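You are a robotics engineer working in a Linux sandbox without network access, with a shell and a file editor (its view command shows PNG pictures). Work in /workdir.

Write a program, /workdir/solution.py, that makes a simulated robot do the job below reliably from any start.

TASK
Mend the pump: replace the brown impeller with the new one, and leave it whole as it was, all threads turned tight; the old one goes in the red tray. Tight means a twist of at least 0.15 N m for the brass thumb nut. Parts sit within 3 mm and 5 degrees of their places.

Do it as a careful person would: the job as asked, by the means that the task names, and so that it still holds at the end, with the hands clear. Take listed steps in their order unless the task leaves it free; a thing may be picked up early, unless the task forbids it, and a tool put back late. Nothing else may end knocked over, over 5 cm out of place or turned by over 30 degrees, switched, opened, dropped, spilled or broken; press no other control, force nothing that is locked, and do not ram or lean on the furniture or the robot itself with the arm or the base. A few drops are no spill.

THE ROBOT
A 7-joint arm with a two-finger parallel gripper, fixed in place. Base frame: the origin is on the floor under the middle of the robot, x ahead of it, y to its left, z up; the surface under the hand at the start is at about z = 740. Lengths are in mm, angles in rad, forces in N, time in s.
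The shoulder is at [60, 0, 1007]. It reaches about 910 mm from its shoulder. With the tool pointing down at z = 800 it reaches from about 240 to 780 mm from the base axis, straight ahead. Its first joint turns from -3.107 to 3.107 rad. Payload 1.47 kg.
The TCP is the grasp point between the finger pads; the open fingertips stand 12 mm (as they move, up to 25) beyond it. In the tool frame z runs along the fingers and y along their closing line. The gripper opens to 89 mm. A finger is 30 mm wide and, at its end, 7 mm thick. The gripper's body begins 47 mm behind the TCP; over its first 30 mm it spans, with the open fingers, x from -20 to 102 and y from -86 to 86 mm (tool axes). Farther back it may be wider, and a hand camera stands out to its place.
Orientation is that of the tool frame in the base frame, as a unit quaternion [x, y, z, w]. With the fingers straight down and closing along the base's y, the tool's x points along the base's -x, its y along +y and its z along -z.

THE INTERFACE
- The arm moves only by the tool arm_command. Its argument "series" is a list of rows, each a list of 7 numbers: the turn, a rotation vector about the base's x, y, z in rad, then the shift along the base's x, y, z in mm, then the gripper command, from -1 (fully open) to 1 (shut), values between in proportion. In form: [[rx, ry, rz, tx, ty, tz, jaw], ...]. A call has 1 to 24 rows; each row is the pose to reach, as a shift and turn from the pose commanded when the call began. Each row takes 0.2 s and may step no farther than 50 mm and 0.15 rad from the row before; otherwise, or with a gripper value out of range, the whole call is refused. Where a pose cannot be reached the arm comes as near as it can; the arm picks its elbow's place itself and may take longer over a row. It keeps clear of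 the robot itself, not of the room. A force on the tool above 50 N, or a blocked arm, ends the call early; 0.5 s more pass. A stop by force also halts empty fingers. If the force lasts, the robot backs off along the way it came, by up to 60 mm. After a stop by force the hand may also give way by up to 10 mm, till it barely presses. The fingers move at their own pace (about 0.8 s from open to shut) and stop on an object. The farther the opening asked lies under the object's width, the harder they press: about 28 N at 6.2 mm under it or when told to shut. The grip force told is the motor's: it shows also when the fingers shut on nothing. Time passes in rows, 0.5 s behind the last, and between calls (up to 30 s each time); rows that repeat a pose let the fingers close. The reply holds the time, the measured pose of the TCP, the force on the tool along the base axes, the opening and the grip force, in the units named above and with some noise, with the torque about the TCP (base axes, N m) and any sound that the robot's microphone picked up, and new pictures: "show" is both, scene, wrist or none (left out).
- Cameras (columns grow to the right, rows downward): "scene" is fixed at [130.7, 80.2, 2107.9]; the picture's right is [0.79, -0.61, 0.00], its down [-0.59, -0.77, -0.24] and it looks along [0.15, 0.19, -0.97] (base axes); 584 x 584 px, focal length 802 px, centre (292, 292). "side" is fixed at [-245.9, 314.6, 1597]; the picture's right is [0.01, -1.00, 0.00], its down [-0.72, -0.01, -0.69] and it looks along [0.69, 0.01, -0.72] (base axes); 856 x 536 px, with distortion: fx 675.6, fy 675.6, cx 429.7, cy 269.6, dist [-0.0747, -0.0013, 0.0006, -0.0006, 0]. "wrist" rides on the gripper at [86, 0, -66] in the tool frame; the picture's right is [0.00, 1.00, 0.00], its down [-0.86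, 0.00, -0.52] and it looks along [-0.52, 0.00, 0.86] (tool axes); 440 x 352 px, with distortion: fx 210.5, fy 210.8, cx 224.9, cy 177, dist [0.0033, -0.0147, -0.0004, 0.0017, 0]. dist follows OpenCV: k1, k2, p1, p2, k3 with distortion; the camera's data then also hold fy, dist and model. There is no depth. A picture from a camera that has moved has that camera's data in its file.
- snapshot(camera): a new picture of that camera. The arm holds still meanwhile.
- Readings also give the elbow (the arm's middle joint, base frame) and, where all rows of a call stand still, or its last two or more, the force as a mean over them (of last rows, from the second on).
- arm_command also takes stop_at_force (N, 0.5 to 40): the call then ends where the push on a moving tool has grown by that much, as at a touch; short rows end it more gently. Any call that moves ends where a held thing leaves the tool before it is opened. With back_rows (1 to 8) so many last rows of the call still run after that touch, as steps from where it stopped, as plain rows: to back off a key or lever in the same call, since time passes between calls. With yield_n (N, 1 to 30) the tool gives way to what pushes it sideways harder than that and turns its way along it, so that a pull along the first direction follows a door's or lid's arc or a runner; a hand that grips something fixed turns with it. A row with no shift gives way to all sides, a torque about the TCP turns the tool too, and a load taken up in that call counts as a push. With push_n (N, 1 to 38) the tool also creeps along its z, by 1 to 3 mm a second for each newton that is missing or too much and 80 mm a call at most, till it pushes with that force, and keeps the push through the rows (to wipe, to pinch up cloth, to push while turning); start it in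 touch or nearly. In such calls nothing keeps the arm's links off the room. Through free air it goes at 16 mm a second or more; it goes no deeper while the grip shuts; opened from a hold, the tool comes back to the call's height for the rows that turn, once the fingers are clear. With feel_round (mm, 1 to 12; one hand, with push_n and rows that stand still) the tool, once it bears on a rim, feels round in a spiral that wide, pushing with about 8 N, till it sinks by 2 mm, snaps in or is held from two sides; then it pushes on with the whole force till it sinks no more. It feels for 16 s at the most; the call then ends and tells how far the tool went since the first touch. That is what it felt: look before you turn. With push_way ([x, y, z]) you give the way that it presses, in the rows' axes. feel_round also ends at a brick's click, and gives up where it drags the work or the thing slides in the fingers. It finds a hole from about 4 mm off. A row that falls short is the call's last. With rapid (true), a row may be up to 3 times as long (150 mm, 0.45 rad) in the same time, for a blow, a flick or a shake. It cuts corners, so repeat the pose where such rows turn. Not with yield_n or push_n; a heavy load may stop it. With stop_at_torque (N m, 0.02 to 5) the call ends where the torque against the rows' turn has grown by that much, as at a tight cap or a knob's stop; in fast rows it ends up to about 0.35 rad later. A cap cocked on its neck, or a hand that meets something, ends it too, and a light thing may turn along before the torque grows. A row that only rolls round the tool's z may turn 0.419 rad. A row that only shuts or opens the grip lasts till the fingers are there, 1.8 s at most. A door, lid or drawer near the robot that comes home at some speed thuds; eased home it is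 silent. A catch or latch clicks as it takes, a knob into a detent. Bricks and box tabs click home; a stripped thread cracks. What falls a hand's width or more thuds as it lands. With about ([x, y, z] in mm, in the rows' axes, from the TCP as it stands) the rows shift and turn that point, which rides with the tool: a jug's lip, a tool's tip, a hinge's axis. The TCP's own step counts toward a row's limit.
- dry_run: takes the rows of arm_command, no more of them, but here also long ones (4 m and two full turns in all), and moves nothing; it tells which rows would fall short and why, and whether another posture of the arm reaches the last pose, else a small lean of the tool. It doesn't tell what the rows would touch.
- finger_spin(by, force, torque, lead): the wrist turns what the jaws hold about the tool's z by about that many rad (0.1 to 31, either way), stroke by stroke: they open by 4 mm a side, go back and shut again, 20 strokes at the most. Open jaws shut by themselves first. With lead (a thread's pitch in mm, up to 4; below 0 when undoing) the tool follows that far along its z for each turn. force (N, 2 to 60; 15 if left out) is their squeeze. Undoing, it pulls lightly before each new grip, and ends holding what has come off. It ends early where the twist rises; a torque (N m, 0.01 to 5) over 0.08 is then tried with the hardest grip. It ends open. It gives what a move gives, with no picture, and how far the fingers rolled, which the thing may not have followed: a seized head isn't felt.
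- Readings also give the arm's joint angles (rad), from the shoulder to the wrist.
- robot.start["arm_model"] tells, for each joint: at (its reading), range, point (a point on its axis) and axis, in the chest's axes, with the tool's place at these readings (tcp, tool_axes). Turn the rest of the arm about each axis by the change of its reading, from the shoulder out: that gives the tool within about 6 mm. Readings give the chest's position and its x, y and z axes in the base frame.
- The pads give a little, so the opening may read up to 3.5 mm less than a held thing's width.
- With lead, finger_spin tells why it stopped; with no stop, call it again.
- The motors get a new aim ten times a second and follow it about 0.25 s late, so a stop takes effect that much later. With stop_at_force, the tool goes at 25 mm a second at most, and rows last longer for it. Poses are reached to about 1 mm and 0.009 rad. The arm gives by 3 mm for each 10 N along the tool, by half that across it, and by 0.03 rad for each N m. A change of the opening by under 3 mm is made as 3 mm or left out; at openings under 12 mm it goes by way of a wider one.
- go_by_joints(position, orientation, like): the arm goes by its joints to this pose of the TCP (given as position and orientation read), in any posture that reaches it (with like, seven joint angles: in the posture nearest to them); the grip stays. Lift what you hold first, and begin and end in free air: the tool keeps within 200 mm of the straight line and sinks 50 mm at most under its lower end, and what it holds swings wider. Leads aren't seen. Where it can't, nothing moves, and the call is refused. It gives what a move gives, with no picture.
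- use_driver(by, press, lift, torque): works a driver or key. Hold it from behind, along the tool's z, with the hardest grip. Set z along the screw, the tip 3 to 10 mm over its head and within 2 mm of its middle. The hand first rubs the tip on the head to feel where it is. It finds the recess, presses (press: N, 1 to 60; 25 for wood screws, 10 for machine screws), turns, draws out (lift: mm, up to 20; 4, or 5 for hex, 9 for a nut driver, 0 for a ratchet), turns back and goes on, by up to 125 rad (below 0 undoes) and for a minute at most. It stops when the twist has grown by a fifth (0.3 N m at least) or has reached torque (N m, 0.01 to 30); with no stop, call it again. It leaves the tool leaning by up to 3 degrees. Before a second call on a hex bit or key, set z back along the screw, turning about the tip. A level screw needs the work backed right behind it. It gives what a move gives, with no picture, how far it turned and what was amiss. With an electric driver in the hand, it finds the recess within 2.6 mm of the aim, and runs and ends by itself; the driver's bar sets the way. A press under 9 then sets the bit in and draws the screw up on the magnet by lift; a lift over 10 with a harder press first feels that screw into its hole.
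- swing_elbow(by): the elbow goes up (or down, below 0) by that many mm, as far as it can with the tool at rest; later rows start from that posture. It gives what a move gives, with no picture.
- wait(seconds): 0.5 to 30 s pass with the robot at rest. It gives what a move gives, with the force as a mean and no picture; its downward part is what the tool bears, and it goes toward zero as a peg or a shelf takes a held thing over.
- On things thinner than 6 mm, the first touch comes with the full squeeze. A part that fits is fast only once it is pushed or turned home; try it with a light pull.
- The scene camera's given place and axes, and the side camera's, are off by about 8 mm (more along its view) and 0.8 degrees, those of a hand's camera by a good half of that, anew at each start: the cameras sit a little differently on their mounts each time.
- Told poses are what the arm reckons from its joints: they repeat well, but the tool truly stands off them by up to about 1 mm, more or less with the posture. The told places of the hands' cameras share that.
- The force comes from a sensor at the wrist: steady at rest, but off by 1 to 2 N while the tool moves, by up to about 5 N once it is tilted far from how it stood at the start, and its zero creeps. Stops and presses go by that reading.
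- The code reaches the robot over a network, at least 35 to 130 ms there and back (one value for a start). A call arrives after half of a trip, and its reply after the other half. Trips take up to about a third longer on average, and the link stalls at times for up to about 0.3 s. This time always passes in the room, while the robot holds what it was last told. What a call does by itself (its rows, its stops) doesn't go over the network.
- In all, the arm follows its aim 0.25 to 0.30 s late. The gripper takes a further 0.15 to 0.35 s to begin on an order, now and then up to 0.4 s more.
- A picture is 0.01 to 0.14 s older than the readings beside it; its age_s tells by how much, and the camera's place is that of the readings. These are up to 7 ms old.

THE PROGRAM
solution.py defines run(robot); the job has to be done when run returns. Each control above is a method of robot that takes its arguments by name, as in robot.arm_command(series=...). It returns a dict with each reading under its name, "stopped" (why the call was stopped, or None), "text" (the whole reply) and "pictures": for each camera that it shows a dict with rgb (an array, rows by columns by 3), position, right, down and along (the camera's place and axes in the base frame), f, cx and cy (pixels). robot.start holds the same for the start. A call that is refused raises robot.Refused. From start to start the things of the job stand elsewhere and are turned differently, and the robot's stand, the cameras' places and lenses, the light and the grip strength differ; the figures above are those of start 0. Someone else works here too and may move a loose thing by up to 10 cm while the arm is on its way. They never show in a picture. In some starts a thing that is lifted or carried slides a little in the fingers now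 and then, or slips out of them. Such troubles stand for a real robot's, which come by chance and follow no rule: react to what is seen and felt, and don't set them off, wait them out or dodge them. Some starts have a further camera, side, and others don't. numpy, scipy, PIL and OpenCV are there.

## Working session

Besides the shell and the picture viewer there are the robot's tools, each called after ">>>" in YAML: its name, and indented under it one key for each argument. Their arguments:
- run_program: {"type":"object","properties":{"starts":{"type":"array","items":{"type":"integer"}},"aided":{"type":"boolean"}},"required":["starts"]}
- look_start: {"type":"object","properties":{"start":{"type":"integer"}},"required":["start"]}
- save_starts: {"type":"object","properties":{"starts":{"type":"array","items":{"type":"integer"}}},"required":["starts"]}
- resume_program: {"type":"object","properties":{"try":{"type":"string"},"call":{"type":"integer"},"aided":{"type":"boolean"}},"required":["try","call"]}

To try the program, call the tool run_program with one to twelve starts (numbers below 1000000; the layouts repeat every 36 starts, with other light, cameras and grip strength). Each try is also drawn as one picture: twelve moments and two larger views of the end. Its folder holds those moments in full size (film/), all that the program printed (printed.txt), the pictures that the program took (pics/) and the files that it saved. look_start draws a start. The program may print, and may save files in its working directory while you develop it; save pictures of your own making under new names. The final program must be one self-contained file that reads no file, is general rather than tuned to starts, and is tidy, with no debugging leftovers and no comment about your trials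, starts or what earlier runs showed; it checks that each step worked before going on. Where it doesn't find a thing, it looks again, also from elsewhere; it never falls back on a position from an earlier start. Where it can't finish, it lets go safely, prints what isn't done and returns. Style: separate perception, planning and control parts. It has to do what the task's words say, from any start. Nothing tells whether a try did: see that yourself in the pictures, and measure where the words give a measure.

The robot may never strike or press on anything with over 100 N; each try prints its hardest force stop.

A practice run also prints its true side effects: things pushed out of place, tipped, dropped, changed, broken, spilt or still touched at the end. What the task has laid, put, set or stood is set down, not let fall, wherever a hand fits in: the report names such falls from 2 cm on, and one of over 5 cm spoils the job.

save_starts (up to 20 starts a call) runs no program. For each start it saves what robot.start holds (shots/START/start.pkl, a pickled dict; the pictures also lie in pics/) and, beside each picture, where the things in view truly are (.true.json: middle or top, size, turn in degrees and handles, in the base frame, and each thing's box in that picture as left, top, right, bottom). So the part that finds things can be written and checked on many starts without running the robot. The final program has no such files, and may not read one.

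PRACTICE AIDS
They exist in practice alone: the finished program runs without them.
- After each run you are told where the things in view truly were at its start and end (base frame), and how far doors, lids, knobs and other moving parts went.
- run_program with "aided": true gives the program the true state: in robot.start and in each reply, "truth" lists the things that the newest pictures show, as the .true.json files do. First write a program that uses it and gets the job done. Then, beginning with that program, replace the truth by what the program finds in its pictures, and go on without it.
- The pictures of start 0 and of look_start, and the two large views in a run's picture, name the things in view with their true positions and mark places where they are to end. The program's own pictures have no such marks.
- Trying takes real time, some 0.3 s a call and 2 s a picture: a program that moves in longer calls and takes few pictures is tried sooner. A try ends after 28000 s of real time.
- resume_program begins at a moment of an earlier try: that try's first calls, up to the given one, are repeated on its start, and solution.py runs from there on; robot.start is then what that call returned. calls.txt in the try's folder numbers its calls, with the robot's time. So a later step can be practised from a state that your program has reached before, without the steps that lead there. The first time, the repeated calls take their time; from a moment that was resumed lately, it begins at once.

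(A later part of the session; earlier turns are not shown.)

```bash
cd /workdir && cat src/a_perception.py
```

```text
"""Mend the pump: take it apart, swap the impeller and put it together again.

Lengths are in mm, angles in rad, forces in N. A pose is a 4 x 4 matrix. A thing's own
frame has its origin in the middle of its foot. The tool's `roll` is the compass
direction of its x axis, on which the hand camera sits.
"""
import re

import cv2
import numpy as np
from scipy.spatial.transform import Rotation


# ======================================================================================
# Geometry and the shapes of the things
# ======================================================================================

SHOULDER = np.array([60.0, 0.0, 1007.0])


def pose(x=0.0, y=0.0, z=0.0, yaw=0.0):
    c, s = np.cos(yaw), np.sin(yaw)
    return np.array([[c, -s, 0, x], [s, c, 0, y], [0, 0, 1, z], [0, 0, 0, 1.0]])


def nudge(step):
    """The pose for a small step: three shifts, then a rotation vector."""
    out = pose(*step[:3])
    out[:3, :3] = Rotation.from_rotvec(step[3:]).as_matrix()
    return out


def apply(frame, points):
    return np.asarray(points, float) @ frame[:3, :3].T + frame[:3, 3]


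def yaw_of(frame):
    return np.arctan2(frame[1, 0], frame[0, 0])


def tilt_of(frame):
    return np.arccos(min(1.0, abs(frame[2, 2])))


def wrap(angle, period=2 * np.pi):
    return (angle + period / 2) % period - period / 2


def apart(a, b):
    """Level distance between two poses."""
    return np.linalg.norm(a[:2, 3] - b[:2, 3])


def arc(x, y, z, r, n, start=0.0, end=2 * np.pi):
    """Edge samples on a level arc, as rows of point and tangent."""
    a = start + (end - start) * (np.arange(n) + 0.5) / n
    return np.column_stack([x + r * np.cos(a), y + r * np.sin(a), z + 0 * a,
                            -np.sin(a), np.cos(a), 0 * a])


def line(a, b, n):
    a, b = np.array(a, float), np.array(b, float)
    t = (np.arange(n)[:, None] + 0.5) / n
    return np.hstack([a + t * (b - a), np.tile((b - a) / np.linalg.norm(b - a), (n, 1))])


def oblong(hx, hy, z, corner, n):
    """The straight sides of a level rectangle, less its corners."""
    sides = [line((corner - hx, s * hy, z), (hx - corner, s * hy, z), n) for s in (-1, 1)]
    ends = [line((s * hx, corner - hy, z), (s * hx, hy - corner, z), round(n * hy / hx))
            for s in (-1, 1)]
    return np.vstack(sides + ends)


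def ears(root, tip, half, z):
    """The outline of two ears that stand out along x."""
    parts = [line((s * tip, 2 - half, z), (s * tip, half - 2, z), 5) for s in (-1, 1)]
    parts += [line((s * root, t * half, z), (s * (tip - 2), t * half, z), 6)
              for s in (-1, 1) for t in (-1, 1)]
    return np.vstack(parts)


def cylinder(x, y, r, z0, z1):
    return 1, x, y, r, r, z0, z1


def block(x, y, hx, hy, z0, z1):
    return 0, x, y, hx, hy, z0, z1


class Shape:
    """Edges to fit, upright solids that hide and obstruct, and spots of known colour.

    `period` is the yaw after which the shape looks the same; 0 for a round one.
    """

    def __init__(self, edges, solids, spots, period):
        self.edges = np.vstack(edges)
        self.solids = np.array(solids, float)
        self.spots = [(colour, np.array(points, float)[:, :3]) for colour, points in spots]
        self.period = period
        self.height = self.solids[:, 6].max()
        self.radius = np.linalg.norm(self.edges[:, :2], axis=1).max()

    def uncovered(self, points):
        return ~hidden(points, (0, 0, 1e4), pose(), self.solids)

    def carrying(self, other, at):
        """This shape with another one fixed to it at the offset `at`."""
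        x, y, z = at
        return Shape([self.edges, other.edges + (x, y, z, 0, 0, 0)],
                     np.vstack([self.solids, other.solids + (0, x, y, 0, 0, z, z)]),
                     self.spots + [(c, points + at) for c, points in other.spots], self.period)


def impeller_shape(colour):
    turns = np.arange(6) * np.pi / 3
    vanes = [line(*apply(pose(yaw=a), [(11, side, 11), (25, side, 11)]), 4)
             for a in turns for side in (-1.2, 1.2)]
    return Shape([arc(0, 0, 3.3, 27.2, 42), arc(0, 0, 30, 7.9, 16)] + vanes,
                 [cylinder(0, 0, 27, 0, 3.3), cylinder(0, 0, 8, 3.3, 31)],
                 [(colour, np.vstack([arc(0, 0, 4, 20, 9), arc(0, 0, 31, 3, 3)]))], np.pi / 3)


STUD_X, STUD_TOP, RIM_Z, COVER_THICK, SHAFT_TOP = 56.0, 136.0, 120.0, 5.0, 123.3

PUMP = Shape(
    [oblong(85.3, 60.2, 13.2, 4, 16), arc(0, 0, RIM_Z, 39.1, 40), arc(0, 0, RIM_Z, 31.7, 32),
     ears(43, 65.9, 9.9, RIM_Z)]
    + [arc(s * 73.3, t * 45.1, 18, 3.8, 6) for s in (-1, 1) for t in (-1, 1)],
    [block(0, 0, 85, 60, 0, 13), cylinder(0, 0, 44, 13, 92), cylinder(0, 0, 39, 92, RIM_Z),
     block(-55, 0, 9, 42, 13, 52), block(55, 0, 9, 42, 13, 52), block(22, 55, 7, 30, 100, 114),
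     block(0, 0, 66, 10, 110, RIM_Z), cylinder(-STUD_X, 0, 3, RIM_Z, STUD_TOP),
     cylinder(STUD_X, 0, 3, RIM_Z, STUD_TOP)],
    [("wood", oblong(78, 54, 13, 0, 5)), ("blue", line((22, 48, 114), (22, 78, 114), 4)),
     ("blue", arc(0, 0, RIM_Z, 35.5, 8))],
    2 * np.pi)
COVER = Shape(
    [arc(0, 0, 5, 39, 44), arc(0, 0, 24, 16.6, 20), arc(0, 0, 24, 11.7, 20), ears(43, 67, 11, 5),
     arc(-STUD_X, 0, 5, 3.6, 8), arc(STUD_X, 0, 5, 3.6, 8)],
    [cylinder(0, 0, 39, 0, 5), block(0, 0, 67, 11, 0, 5), cylinder(0, 0, 17, 5, 24)],
    [("grey", arc(0, 0, 5, 33, 10))], np.pi)
NUT = Shape([arc(0, 0, 15, 11.26, 28), arc(0, 0, 15, 2.75, 8), arc(0, 0, 0.5, 11.26, 20)],
            [cylinder(0, 0, 11.3, 0, 15)],
            [("brass", np.vstack([arc(0, 0, 15, 7.5, 6), arc(0, 0, 6, 10, 6)]))], 0)
STRAINER = Shape([arc(0, 0, 31, 25.8, 48), arc(0, 0, 0.5, 25.8, 48)], [cylinder(0, 0, 26, 0, 32)],
                 [("black", arc(0, 0, 32, 18, 8))], 0)
OLD_IMPELLER, NEW_IMPELLER = impeller_shape("brown"), impeller_shape("white")
RED_TRAY = Shape(
    [oblong(64.8, 49.8, 17, 14, 14), oblong(57, 42, 3, 14, 8)],
    [block(0, 0, 65, 50, 0, 4)] + [block(s * 63, 0, 2, 50, 4, 18) for s in (-1, 1)]
    + [block(0, s * 48, 65, 2, 4, 18) for s in (-1, 1)],
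    [("red", oblong(61, 46, 18, 6, 5)), ("not red", oblong(70, 55, 18, 6, 5))], np.pi)


def fingertip(gap):
    """How far the fingertips stand beyond the TCP at this opening."""
    return float(np.interp(gap, (0, 23, 36, 52, 70, 89), (25, 25.1, 24.8, 22.9, 18.5, 12)))


def finger_solids(gap):
    """The fingers as solids in the tool's frame."""
    tip, inner = fingertip(gap), gap / 2
    return np.array([solid for s in (-1, 1) for solid in (
        block(0, s * (inner + 4), 16, 5, tip - 45, tip + 1),
        block(0, s * (inner + 10), 18, 10, tip - 55, tip - 18),
        block(0, s * (inner + 25), 18, 25, -70, tip - 42))])


# ======================================================================================
# Perception
# ======================================================================================

SURE, SEEN = 0.6, 0.42


def ramp(value, low, high):
    return np.clip((value - low) / (high - low), 0, 1)


def hidden(points, eye, frame, solids):
    """Which points the solids, standing in `frame`, hide from the eye."""
    back = np.linalg.inv(frame)
    start = apply(back, points)[:, None]
    way = apply(back, eye) - start
    way = np.where(np.abs(way) < 1e-6, 1e-6, way)
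    middle = np.column_stack([solids[:, 1:3], solids[:, 5:].mean(1)])
    half = np.column_stack([solids[:, 3:5], (solids[:, 6] - solids[:, 5]) / 2]) - 0.4
    t0, t1 = (middle - half - start) / way, (middle + half - start) / way
    enter = np.maximum(np.minimum(t0, t1).max(2), 1.5 / np.linalg.norm(way, axis=2))
    leave = np.minimum(np.maximum(t0, t1).min(2), 1)
    offset, flat = (start - middle)[..., :2], way[..., :2]
    nearest = np.clip(-(offset * flat).sum(2) / (flat ** 2).sum(2), enter, leave)
    in_circle = np.linalg.norm(offset + nearest[..., None] * flat, axis=2) < half[:, 0]
    return ((enter < leave) & (in_circle | (solids[:, 0] == 0))).any(1)


class View:
    """One picture with its camera.

    `mount` corrects the told place of the camera. `hand` lists the pose and solids of
    what rides in front of it: the fingers, then a part that they hold.
    """

    def __init__(self, picture, mount=None, hand=()):
        axes = np.column_stack([picture["right"], picture["down"], picture["along"]])
        self.told = pose(*picture["position"])
        self.told[:3, :3] = Rotation.from_matrix(axes).as_matrix()
        self.mount = pose() if mount is None else mount
        self.focal = np.array([picture["f"], picture.get("fy", picture["f"])])
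        self.centre = np.array([picture["cx"], picture["cy"]])
        self.lens = np.array(picture.get("dist", np.zeros(5)), float)
        self.hand = list(hand)
        self.image = cv2.GaussianBlur(np.asarray(picture["rgb"], np.float32), (0, 0), 0.7)
        self.bright = np.percentile(self.image.mean(2), 90)
        self.slope = [cv2.Sobel(self.image, -1, dx, 1 - dx, scale=25 / self.bright)
                      for dx in (1, 0)]
        self.colours, self.plain = self._colours(), self._plain()

    def _plain(self):
        slope = np.sqrt(sum((cv2.GaussianBlur(s, (0, 0), 1) ** 2).sum(2) for s in self.slope))
        return cv2.erode((slope < 7).astype(np.uint8), np.ones((3, 3))) > 0

    def _colours(self):
        r, g, b = np.moveaxis(cv2.GaussianBlur(self.image, (0, 0), 1), 2, 0)
        total = r + g + b + 15
        light, yellow = (r + g + b) / (3 * self.bright), (g - b) / total
        red, blue = (r - 2 * g + b) / total, (b - r) / total
        plain = ramp(np.abs(blue), 0.13, 0.09)
        warm = ramp(red, 0.1, 0.05) * ramp(-blue, 0.03, 0.07)
        return {"blue": ramp(blue, 0.1, 0.16), "red": ramp(red, 0.05, 0.11),
                "not red": ramp(red, 0.11, 0.05),
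                "wood": warm * ramp(yellow, 0.025, 0.05),
                "brass": np.maximum(warm * ramp(yellow, 0.06, 0.12), 0.6 * ramp(light, 1.05, 1.15)),
                "brown": warm * ramp(yellow, 0.025, 0.05) * ramp(light, 0.9, 0.7),
                "black": plain * ramp(light, 0.65, 0.45), "white": plain * ramp(light, 0.45, 0.7),
                "grey": plain * ramp(light, 0.3, 0.45) * ramp(-blue, 0.05, 0.01)}

    @property
    def camera(self):
        return self.told @ self.mount

    def project(self, points, mount=None):
        camera = self.camera if mount is None else self.told @ mount
        local = (points - camera[:3, 3]) @ camera[:3, :3]
        depth = np.maximum(local[..., 2], 1.0)
        x, y = (np.clip(local[..., i] / depth, -1.6, 1.6) for i in (0, 1))
        k1, k2, p1, p2, k3 = self.lens
        r2 = x * x + y * y
        swell = 1 + r2 * (k1 + r2 * (k2 + r2 * k3))
        return np.stack([x * swell + 2 * p1 * x * y + p2 * (r2 + 2 * x * x),
                         y * swell + 2 * p2 * x * y + p1 * (r2 + 2 * y * y)],
                        -1) * self.focal + self.centre

    def inside(self, pixels, border=3):
        high = np.array(self.image.shape[1::-1]) - 1 - border
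        return ((pixels >= border) & (pixels <= high)).all(-1)

    def read(self, layer, pixels, *more):
        """The values of an image layer at these pixels, 0 outside the picture."""
        col = np.clip(np.rint(pixels[..., 0]), 0, layer.shape[1] - 1).astype(int)
        row = np.clip(np.rint(pixels[..., 1]), 0, layer.shape[0] - 1).astype(int)
        return layer[(row, col) + more] * self.inside(pixels, 0)

    def shows(self, points, others):
        """Which points are in the picture and not behind the fingers or the other things."""
        seen = self.inside(self.project(points))
        for frame, solids in [*others, *self.hand]:
            seen &= ~hidden(points, self.camera[:3, 3], frame, solids)
        return seen

    def overlooks(self, points):
        """Which points the camera looks down on steeply enough to judge them."""
        way = self.camera[:3, 3] - points
        return np.linalg.norm(way, axis=-1) < 1.7 * way[..., 2]

    def normals(self, points, tangents):
        pixels = self.project(points)
        along = self.project(points + tangents) - pixels
        along /= np.linalg.norm(along, axis=-1, keepdims=True) + 1e-9
        return pixels, along[..., ::-1] * (-1, 1)

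    def find_edges(self, pixels, normals, reach):
        """How far along each normal the best edge lies, and how strong it is."""
        if len(pixels) == 0:
            return np.zeros(0), np.zeros(0)
        steps = 0.5 * np.arange(-int(2 * reach) - 1, int(2 * reach) + 2)
        grid = (pixels[:, None] + steps[:, None] * normals[:, None]).astype(np.float32)
        gx, gy = (cv2.remap(s, grid, None, cv2.INTER_CUBIC) for s in self.slope)
        nx, ny = normals[:, 0, None, None], normals[:, 1, None, None]
        across = np.linalg.norm(gx * nx + gy * ny, axis=2)
        clean = across - np.linalg.norm(gy * nx - gx * ny, axis=2)
        before, here, after = across[:, :-2], across[:, 1:-1], across[:, 2:]
        strength = np.maximum(clean[:, 1:-1], 0) * (here >= before) * (here >= after)
        best = (np.sqrt(strength) * np.exp(-0.5 * (steps[1:-1] / reach) ** 2)).argmax(1)
        pick = np.arange(len(best)), best
        bend = np.minimum(before[pick] - 2 * here[pick] + after[pick], -1e-6)
        between = np.clip(0.25 * (before[pick] - after[pick]) / bend, -0.25, 0.25)
        return steps[best + 1] + between, strength[pick]

    def edge_layers(self, slack):
        """For each of eight directions, how clear an edge lies within `slack` pixels."""
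        gx, gy = self.slope
        xx, yy, xy = (gx * gx).sum(2), (gy * gy).sum(2), (gx * gy).sum(2)
        facing, strength = 0.5 * np.arctan2(2 * xy, xx - yy), ramp(np.sqrt(xx + yy), 3, 12)
        disc = cv2.getStructuringElement(cv2.MORPH_ELLIPSE, (2 * slack + 1,) * 2)
        return np.dstack([cv2.dilate((strength * np.cos(facing - k * np.pi / 8) ** 10)
                                     .astype(np.float32), disc) for k in range(8)])


class Sighting:
    """Where a shape was fitted, and how well the pictures bear that out (0 to 1)."""

    def __init__(self, frame, edges, colour, shown):
        self.frame, self.edges, self.colour, self.shown = frame, edges, colour, shown
        self.score = edges * (0.4 + 0.6 * colour) * ramp(shown, 0.1, 0.3)


def visible_edges(view, shape, frame, others):
    points = apply(frame, shape.edges[:, :3])
    seen = view.shows(points, [(frame, shape.solids), *others])
    own = shape.edges[seen]
    return (own[:, :3], *view.normals(points[seen], own[:, 3:] @ frame[:3, :3].T))


def judge(views, shape, frame, others):
    """How much of the shape's outline and colour the pictures show at this pose."""
    hits, tints = [], []
    for view in views:
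        _, pixels, normals = visible_edges(view, shape, frame, others)
        offset, strength = view.find_edges(pixels, normals, 2)
        hits.append(ramp(np.abs(offset), 1.5, 0.8) * ramp(strength, 1, 4))
        for colour, spots in shape.spots:
            points = apply(frame, spots)
            points = points[view.shows(points, [(frame, shape.solids), *others])]
            if len(points):
                tints.append(view.read(view.colours[colour], view.project(points)).mean())
    hits = np.concatenate(hits)
    return Sighting(frame, hits.sum() / max(len(hits), 1), np.mean(tints or [0.0]),
                    len(hits) / (len(views) * len(shape.edges)))


def match_edges(view, shape, frame, others, reach):
    """Pairs the shape's visible edge points with the edges that the picture shows."""
    own, pixels, normals = visible_edges(view, shape, frame, others)
    offset, strength = view.find_edges(pixels, normals, reach)
    return own, pixels + offset[:, None] * normals, normals, ramp(strength, 1, 12)


def adjust(x, place, views, matches, scale):
    """Robust least squares over x, which a unit prior holds near zero.

    `place(x)` gives the shape's pose and the cameras' mount (None: as the views have it).
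    """
    def misfit(x):
        frame, mount = place(x)
        return np.concatenate([
            ((view.project(apply(frame, own), mount) - found) * normals).sum(1)
            for view, (own, found, normals, _) in zip(views, matches)])

    trust = np.concatenate([match[3] for match in matches]) / max(1.0, scale) ** 2
    for _ in range(5):
        error = misfit(x)
        slope = np.column_stack([(misfit(x + 1e-3 * e) - error) / 1e-3 for e in np.eye(len(x))])
        weighted = slope.T * trust / (1 + (error / scale) ** 2)
        x = x - np.linalg.solve(weighted @ slope + np.eye(len(x)), weighted @ error + x)
    return x


def fit(views, shape, frame, play, others=(), reaches=(5, 3, 2, 1.5), pivot=None):
    """Moves a shape's edges onto those in the pictures.

    `play` tells how far each shift and turn is expected to be off, in the axes of
    `pivot` (the shape's own if left out); 0 holds it fixed.
    """
    pivot = frame if pivot is None else pivot
    basis, rest = np.diag(play)[:, np.asarray(play) > 0], np.linalg.inv(pivot) @ frame

    def place(x):
        return pivot @ nudge(basis @ x) @ rest, None

    x = np.zeros(basis.shape[1])
    for reach in reaches:
        matches = [match_edges(view, shape, place(x)[0], others, reach) for view in views]
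        x = adjust(x, place, views, matches, reach / 4)
    return judge(views, shape, place(x)[0], others)


def calibrate(views, shape, frames, height):
    """Fits the hand camera's mount and the pose of one upright shape at a known height.

    `frames` are the poses that fit each view alone. The views keep the new mount.
    """
    start = pose(*np.mean([frame[:2, 3] for frame in frames], 0), height, yaw_of(frames[0]))

    def place(x):
        return (start @ pose(20 * x[0], 20 * x[1], 0, 0.1 * x[2]),
                nudge(x[3:] * (6, 6, 6, 0.01, 0.01, 0.01)))

    for view in views:
        view.mount = pose()
    x = np.zeros(9)
    matches = [match_edges(view, shape, frame, (), 2) for view, frame in zip(views, frames)]
    for scale in (20, 3, 1, 0.5, 0.4, 0.4):
        x = adjust(x, place, views, matches, scale)
        frame, mount = place(x)
        if scale <= 1:
            for view in views:
                view.mount = mount
            matches = [match_edges(view, shape, frame, (), 4 * scale) for view in views]
    return mount, min((judge([view], shape, frame, ()) for view in views), key=lambda s: s.edges)


def sliding(shape, shift=20.0, rise=0.0, turn=0.2):
    """The play of a thing that stands upright."""
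    return np.array([shift, shift, rise, 0, 0, turn if shape.period else 0])


def search(view, shape, around, radius, others=(), rise=0.0, keep=4):
    """Sightings of an upright shape within `radius` of a pose, the best first."""
    scale = view.focal[0] / np.linalg.norm(view.camera[:3, 3] - around[:3, 3])
    step = max(2.0, 2.5 / scale)
    axis = np.arange(-radius, radius + step, step)
    places = np.stack(np.meshgrid(axis, axis, [0.0]), -1).reshape(-1, 3)
    places = places[np.linalg.norm(places, axis=1) <= radius] + around[:3, 3]
    out = np.linalg.norm((places - SHOULDER)[:, :2], axis=1)
    places = places[(out > 280) & (out < 860) & view.overlooks(places)
                    & view.inside(view.project(places + (0, 0, shape.height / 3)), -10)]
    halo = view.project(places[:, None] + arc(0, 0, 0, shape.radius + 5 + 5 / scale, 16)[:, :3])
    places = places[view.read(view.plain, halo).mean(1) > 0.15] if radius > 40 else places
    edges = shape.edges[shape.uncovered(shape.edges[:, :3]) & (shape.edges[:, 2] > 1)]
    tints = [(colour, spots) for colour, spots in shape.spots if shape.uncovered(spots).any()]
    edges = edges[::max(1, len(edges) // 60)]
    span = np.linalg.norm(edges[:, :2], axis=1).mean()
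    turns = max(1, int(np.ceil(shape.period * span / (2.5 * step))))
    layers, found = view.edge_layers(2), []
    for yaw in yaw_of(around) + wrap(np.arange(turns) * shape.period / turns, shape.period or 1):
        turn = pose(yaw=yaw)
        likely, tint = np.arange(len(places)), np.zeros(len(places))
        for k, (colour, spots) in enumerate(tints):
            pixels = view.project(places[likely, None] + apply(turn, spots))
            tint[likely] += view.read(view.colours[colour], pixels).mean(1) / len(tints)
            likely = likely[tint[likely] > 0.3 * (k + 1) / len(tints)]
        pixels, normals = view.normals(places[likely, None] + apply(turn, edges[:, :3]),
                                       apply(turn, edges[:, 3:]))
        facing = np.rint(np.arctan2(normals[..., 1], normals[..., 0]) * 8 / np.pi).astype(int) % 8
        score = view.read(layers, pixels, facing).mean(1) * (0.4 + 0.6 * tint[likely])
        found += [(score[k], *places[likely[k]], yaw) for k in np.argsort(-score)[:40]]
    starts = []
    for _, *place in sorted(found, reverse=True):
        start = pose(*place)
        if len(starts) < keep and all(apart(start, other) > 2.5 * step
                                      or abs(wrap(place[3] - yaw_of(other))) > 2
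                                      for other in starts):
            starts.append(start)
    return best_first(fit([view], shape, start, sliding(shape, rise=rise), others,
                          (4, 4, 3, 2, 1.5)) for start in starts)


def best_first(sightings):
    return sorted(sightings, key=lambda sighting: -sighting.score)


def locate(views, shape, around, radius, others):
    """Sightings of an upright shape, each tested in all the views that ought to show it."""
    found = []
    for view in views:
        for seen in search(view, shape, around, radius, others, rise=4):
            if seen.score > SEEN and all(apart(seen.frame, old.frame) > 6 for old in found):
                witnesses = [other for other in views if other is view
                             or other.overlooks(seen.frame[:3, 3])
                             and judge([other], shape, seen.frame, others).shown > 0.6]
                found.append(fit(witnesses, shape, seen.frame, sliding(shape, rise=4), others))
                found[-1].score *= 1.0 if len(witnesses) > 1 else 0.75
    return best_first(seen for seen in found if seen.score > SEEN)


def bare_ground(views, around, others, cell=4.0, span=480.0):
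    """Points on the level of a pose, each with the radius of plain surface around it."""
    axis = np.arange(-span, span + cell, cell)
    points = np.stack(np.meshgrid(axis, axis, [0.0]), -1).reshape(-1, 3) + around[:3, 3]
    plain, marked = np.zeros(len(points)), np.zeros(len(points), bool)
    for view in views:
        steep = np.flatnonzero(view.overlooks(points))
        seen = steep[view.shows(points[steep], others)]
        rough = ~view.plain | (view.image.mean(2) < 0.25 * view.bright)
        plain[seen] += 1
        marked[seen] |= view.read(rough, view.project(points[seen]))
    free = np.pad(((plain >= 2) & ~marked).reshape(len(axis), -1), 1).astype(np.uint8)
    return points, cell * cv2.distanceTransform(free, cv2.DIST_L2, 5)[1:-1, 1:-1].ravel()
```

```bash
cd /workdir && cat src/b_planning.py dev/harness.py dev/build.sh dev/tr.sh
```

```text
# ======================================================================================
# Planning
# ======================================================================================

WORKTOP = 743.0
ROLL_LIMIT = 2.6


def bearing(frame):
    """The compass direction from the shoulder to a pose."""
    return np.arctan2(frame[1, 3] - SHOULDER[1], frame[0, 3] - SHOULDER[0])


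def twist(tool):
    """The tool's roll, counted from the direction in which the arm reaches."""
    return wrap(yaw_of(tool) - bearing(tool))


def tool_pose(point, roll):
    return pose(*point, roll) @ np.diag([1.0, -1.0, -1.0, 1.0])


def tool_over(frame, height, roll):
    return tool_pose(frame[:3, 3] + (0, 0, height), roll)


def raised(frame, height):
    return pose(z=height) @ frame


def spare_reach(tool):
    """How much farther out the arm could hold the tool in this attitude."""
    wrist = tool[:3, 3] - 247 * tool[:3, 2] - SHOULDER
    return 76 + np.sqrt(max(649 ** 2 - wrist[2] ** 2, 0)) - np.linalg.norm(wrist[:2])


def drawn_in(tool, spare=8.0):
    """The pose itself, or the nearest one on the way to the shoulder that is in reach."""
    short = max(0.0, spare - spare_reach(tool))
    return pose(*(-short * np.array([np.cos(bearing(tool)), np.sin(bearing(tool))]))) @ tool


def lifted(tool, height):
    """The pose in reach above this one that is at least at the given height."""
    return drawn_in(raised(tool, max(0.0, height - tool[2, 3])))


def leaned(tool, spare=16.0):
    """The pose with its fingers leaning outward by as much as it takes to reach it."""
    out, axis = tool.copy(), np.array([np.sin(bearing(tool)), -np.cos(bearing(tool)), 0])
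    for angle in np.arange(0, 0.6, 0.02):
        out[:3, :3] = Rotation.from_rotvec(angle * axis).as_matrix() @ tool[:3, :3]
        if spare_reach(out) >= spare:
            break
    return out


def holding(in_hand, frame, roll, period=0.0):
    """The tool's pose that holds a part at `frame`, turned to suit this roll.

    With a period, the part is only turned by whole periods.
    """
    back = np.linalg.inv(in_hand)
    turn = wrap(roll - yaw_of(frame @ back))
    return frame @ pose(yaw=turn - wrap(turn, period) if period else turn) @ back


def glide(start, end, step):
    """Poses from start to end, one a row. The roll keeps away from the wrist's stop."""
    swing = twist(end) - twist(start) + wrap(bearing(end) - bearing(start))
    rest = Rotation.from_matrix((pose(yaw=-swing) @ end)[:3, :3] @ start[:3, :3].T).as_rotvec()
    shift = end[:3, 3] - start[:3, 3]
    rows = np.ceil(max(np.linalg.norm(shift) / step, (abs(swing) + np.linalg.norm(rest)) / 0.14, 1))
    path = []
    for t in np.arange(1, rows + 1) / rows:
        frame = pose(*(start[:3, 3] + t * shift), t * swing)
        frame[:3, :3] = frame[:3, :3] @ Rotation.from_rotvec(t * rest).as_matrix() @ start[:3, :3]
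        path.append(frame)
    return path


def route(start, corner, end, step):
    """Poses from start to end, pausing at the corner."""
    lead_in = glide(start, corner, step) + [corner] if np.abs(corner - start).max() > 0.5 else []
    return lead_in + glide(corner, end, step)


def outline(frame, solids):
    """Points along the upper edges of solids."""
    return apply(frame, np.vstack([
        (arc(0, 0, top, hx, 24) if is_round else oblong(hx, hy, top, 0, int(hx / 3) + 2))[:, :3]
        + (x, y, 0) for is_round, x, y, hx, hy, _, top in solids]))


def clearance(tool, gap, obstacles):
    """How near the hand comes to the obstacle points on its way down; below 0 it hits them."""
    x, y, z = apply(np.linalg.inv(tool), obstacles).T
    hand = [(-15, 15, gap / 2 + 8, fingertip(gap)), (-18, 18, gap / 2 + 19, fingertip(gap) - 18),
            (-18, 18, gap / 2 + 48, -18), (-24, 24, 58, -44), (-32, 32, 58, -75),
            (0, 104, 22, -46), (-60, 0, 22, -68), (-45, 45, 45, -125)]
    return min(np.max([back - x, x - front, np.abs(y) - half, z - tip], 0).min()
               for back, front, half, tip in hand)


def choose_hold(frame, holds, roll, obstacles):
    """A pose of the tool over `frame` and its opening, from a list of (height, opening).

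    The first hold that leaves the hand room wins, at the roll nearest to the given one.
    """
    if spare_reach(tool_over(frame, holds[0][0] + 50, 0)) < 8:
        options = [(leaned(tool_over(frame, height + 3, bearing(frame))), gap)
                   for height, gap in holds]
    else:
        options = [(tool_over(frame, height, roll + 0.2 * k), gap)
                   for height, gap in holds for k in sorted(range(-15, 16), key=abs)]
    return max((option for option in options if abs(twist(option[0])) < ROLL_LIMIT),
               key=lambda option: min(clearance(*option, obstacles), 12))


def choose_parking(ground, part, roll, near, obstacles):
    """A bare spot close to `near` where the part and the hand have room."""
    points, room = ground
    for point in sorted(points[room > part.shape.radius + 22],
                        key=lambda p: np.linalg.norm(p[:2] - near[:2, 3]))[::3]:
        tool = tool_pose(point + (0, 0, part.grip_height), roll)
        if (spare_reach(tool) > 55 and abs(twist(tool)) < ROLL_LIMIT
                and np.linalg.norm((obstacles - point)[:, :2], axis=1).min() > part.shape.radius + 40
                and clearance(tool, part.open_gap, obstacles) > 30):
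            return pose(*point)
    return None


def survey_poses(around, height):
    """Places from which the hand camera looks over the worktop on both sides of a pose."""
    ahead = bearing(around)
    frame = pose(*around[:2, 3], height, ahead)
    return [drawn_in(tool_pose(apply(frame, (out, side, 0)), ahead + turn), 15)
            for out, side, turn in ((-70, 90, -1.3), (-30, 20, -0.3), (-80, -130, 0.9),
                                    (-50, -230, 1.5), (-100, -310, 0.6))]


# ================= DEV HARNESS (not part of the final program) =================
import pickle as _pk, time as _time, sys as _sys, traceback as _tb, os as _os
np.set_printoptions(precision=2, suppress=True, linewidth=250)
_T=open('trace.txt','w'); _LOG=[]; _N=[0]; _TRUTH={}; _t0=_time.time()
def _tr(*a): print(*a,file=_T); _T.flush()
def _stack():
    f=_sys._getframe(2); out=[]
    while f:
        n=f.f_code.co_name
        if not n.startswith(('_','<')) and n not in('run','attempt','follow','call','wrapped','main') and f.f_code.co_filename==_stack.__code__.co_filename: out.append(n)
        f=f.f_back
    return '.'.join(out[::-1][-3:])
_LAST={}
def _moves(o):
    by={}
    for x in o.get('truth') or []:
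        if 'centre' in x: by.setdefault(x['name'],[]).append(x)
    for n,xs in by.items():
        for x in xs:
            c=np.array(x['centre']); old=_LAST.setdefault(n,[])
            if not any(np.linalg.norm(c-p)<6 and abs(x.get('tilt',0)-t)<5 for p,t in old[-3:]):
                _tr('     TRUE',n,c,x['yaw'],x.get('tilt')); old.append((c,x.get('tilt',0)))
class _Robot:
    def __init__(s,r): s._r=r; s.start=r.start; s.Refused=r.Refused; s.last=r.start
    def __getattr__(s,name):
        fn=getattr(s._r,name)
        def call(**kw):
            where=_stack()
            try: o=fn(**kw)
            except s.Refused as e: _tr('REFUSED',name,where,e,kw); raise
            _N[0]+=1
            for x in (o.get('truth') or []): _TRUTH.setdefault(x['name'],[]); _TRUTH[x['name']]=[y for y in o['truth'] if y['name']==x['name']]
            if name=='snapshot':
                _LOG.append((_N[0],where,{**s.last,**o})); _tr(_N[0],where,'PIC',len(_LOG)-1); _moves(o); return o
            s.last=o
            R=Rotation.from_quat(o['orientation']).as_matrix(); q=o['joint angles']
            ex=[l for l in o['text'].split('\n') if l and not l.startswith(('clock','position','orientation','ft_force','wrist_torque','finger_','joint','elbow','chest','stopped'))]
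            op={k:v for k,v in kw.items() if k not in('series','position','orientation','like')}
            _tr(_N[0],where,f"t={o['clock']:.1f} n={len(kw.get('series',[]))} p={o['position']} r={np.degrees(np.arctan2(R[1,0],R[0,0])):.1f} tl={np.degrees(np.arccos(min(1,-R[2,2]))):.1f} F={o['ft_force']} Tz={o['wrist_torque'][2]} g={o['finger_gap']}/{o['finger_force']} q={q[0]:.2f},{q[2]:.2f},{q[6]:.2f}".replace(', ',','),op or '',('STOP '+o['stopped'][:110]) if o['stopped'] else '',' | '.join(ex).replace('mean force: ','m')[:200])
            return o
        return call
def _S(s): return 'None' if s is None else f'{s.frame[:3,3]} yaw={np.degrees(yaw_of(s.frame)):.1f} tilt={np.degrees(tilt_of(s.frame)):.1f} e={s.edges:.2f} c={s.colour:.2f} sh={s.shown:.2f} S={s.score:.2f}'
_fit=fit
def fit(views,shape,frame,play,*a,**k):
    r=_fit(views,shape,frame,play,*a,**k); n=_sys._getframe(1).f_code.co_name
    if n not in('<listcomp>','<genexpr>','search','spot','locate'): _tr('     fit',n,_S(r),'d',r.frame[:3,3]-frame[:3,3]); _FITS.append((len(_LOG)-1,n,shape,r.frame,views[-1].mount))
    return r
_FITS=[]
def _wrap(cls,name,show):
    f=getattr(cls,name,None)
    if f is None: return
    def wrapped(self,*a,**k):
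        r=f(self,*a,**k); show(self,r,*a); return r
    setattr(cls,name,wrapped)
_locate=locate
def locate(views,shape,*a):
    r=_locate(views,shape,*a)
    for x in r[:3]: _tr('     locate',_S(x))
    return r
def _spot(b,r,thing,view,*a):
    _tr('     spot',thing.name,_S(r),'' if r is None or thing.frame is None else f'd={apart(r.frame,thing.frame):.1f}')
    if r is not None: _FITS.append((len(_LOG)-1,'spot',b.shape_of(thing),r.frame,view.mount))
_wrap(Bench,'spot',_spot)
_wrap(Bench,'calibrate',lambda b,r:_tr('     mount',b.mount[:3,3],np.degrees(Rotation.from_matrix(b.mount[:3,:3]).as_rotvec()),'pump',b.pump.frame[:3,3],np.degrees(yaw_of(b.pump.frame))))
_wrap(Bench,'measure_held',lambda b,r,p,*a:_tr('     in_hand',p.name,p.in_hand[:3,3],round(np.degrees(yaw_of(p.in_hand)),2),round(np.degrees(tilt_of(p.in_hand)),2)))
_wrap(Repair,'grasp',lambda b,r,p,*a:_tr('     grasped',p.name,p.in_hand[:3,3],round(np.degrees(yaw_of(p.in_hand)),2)))
_wrap(Repair,'above_seat',lambda b,r,p:_tr('     above_seat',p.name,round(r,2),(b.arm.tool@p.in_hand)[:2,3]-b.bench.seat_of(p)[:2,3]))
_print=print
def print(*a,**k):
    _print(*a,**k)
    if 'file' not in k: _tr('PRINT',*a)
_attempt=Repair.attempt
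def _att(self,name,*a):
    names=[s[0] for s in self.steps()]; k=names.index(name) if name in names else 99
    if _RESUME and k<_RESUME[1]: return True
    if k>=_STOP and k!=99: raise SystemExit
    r=self.arm.robot; self.arm.robot=None
    import copy
    def dump(o):
        return {k:v for k,v in o.__dict__.items() if k not in('arm','bench','robot','shape','parts','nuts','pump','tray','strainer','cover','old','new')}
    b=self.bench
    _pk.dump((_N[0],dump(self),dump(self.arm),dump(b),[dump(t) for t in (b.pump,b.tray,*b.parts)]),open(f'ck{k}.pkl','wb')); self.arm.robot=r
    _tr(f'===== STEP {k} {name} after call {_N[0]} real {_time.time()-_t0:.0f}s')
    return _attempt(self,name,*a)
Repair.attempt=_att
_init=Repair.__init__
def _ini(self,robot):
    _init(self,robot)
    if _RESUME:
        n,a,b,c,ts=_pk.load(open(f'/workdir/runs/{_RESUME[0]}/ck{_RESUME[1]}.pkl','rb')); _N[0]=n
        self.__dict__.update(a); self.arm.__dict__.update(b); self.bench.__dict__.update(c)
        for t,d in zip((self.bench.pump,self.bench.tray,*self.bench.parts),ts): t.__dict__.update(d)
Repair.__init__=_ini
_run=run
def run(robot):
    r=_Robot(robot)
    try: _run(r)
    except SystemExit: pass
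    except Exception: _tr(_tb.format_exc()); _print(_tb.format_exc()[-900:])
    _tr('END',_N[0],f'real {_time.time()-_t0:.0f}s')
    _pk.dump((_LOG,[(i,n,s.__dict__,f,m) for i,n,s,f,m in _FITS]),open('log.pkl','wb'))
#!/bin/bash
# build.sh final | build.sh dev [stop_step] [resume_dir resume_step] ; EXTRA=file appends an experiment
cd /workdir
cat src/a_perception.py src/b_planning.py src/c_control.py > dev/sol.py
if [ "$1" = final ]; then cp dev/sol.py solution.py; else
 R=None; [ -n "$3" ] && R="('$3',$4)"
 { cat dev/sol.py; [ -n "$EXTRA" ] && cat $EXTRA; echo; echo "_RESUME=$R; _STOP=${2:-99}"; cat dev/harness.py; } > solution.py
 [ -n "$3" ] && grep "== STEP $4 " runs/$3/trace.txt
fi
python3 -c "import ast;ast.parse(open('/workdir/solution.py').read())" && wc -l dev/sol.py
#!/bin/bash
# tr.sh run from_step to_step : compact trace
awk -v a="$2" -v b="${3:-$2}" '/^===== STEP/{s=$3} s>=a && s<=b' runs/$1/trace.txt | sed 's/STOP stopped in row \([0-9]*\): the force on the tool changed.*asked; th/STOP\1 /; s/ q=[^ ]*//; s/stop_at_force/saf/; s/stop_at_torque/sat/; s/ tl=0\.[0-5]//; s/  */ /g; s/^\([0-9]*\) [a-z_]*\.\([a-z_]*\.[a-z_]*\)/\1 \2/; s/, /,/g; s/'"'"'//g' | cut -c1-${W:-200}
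```

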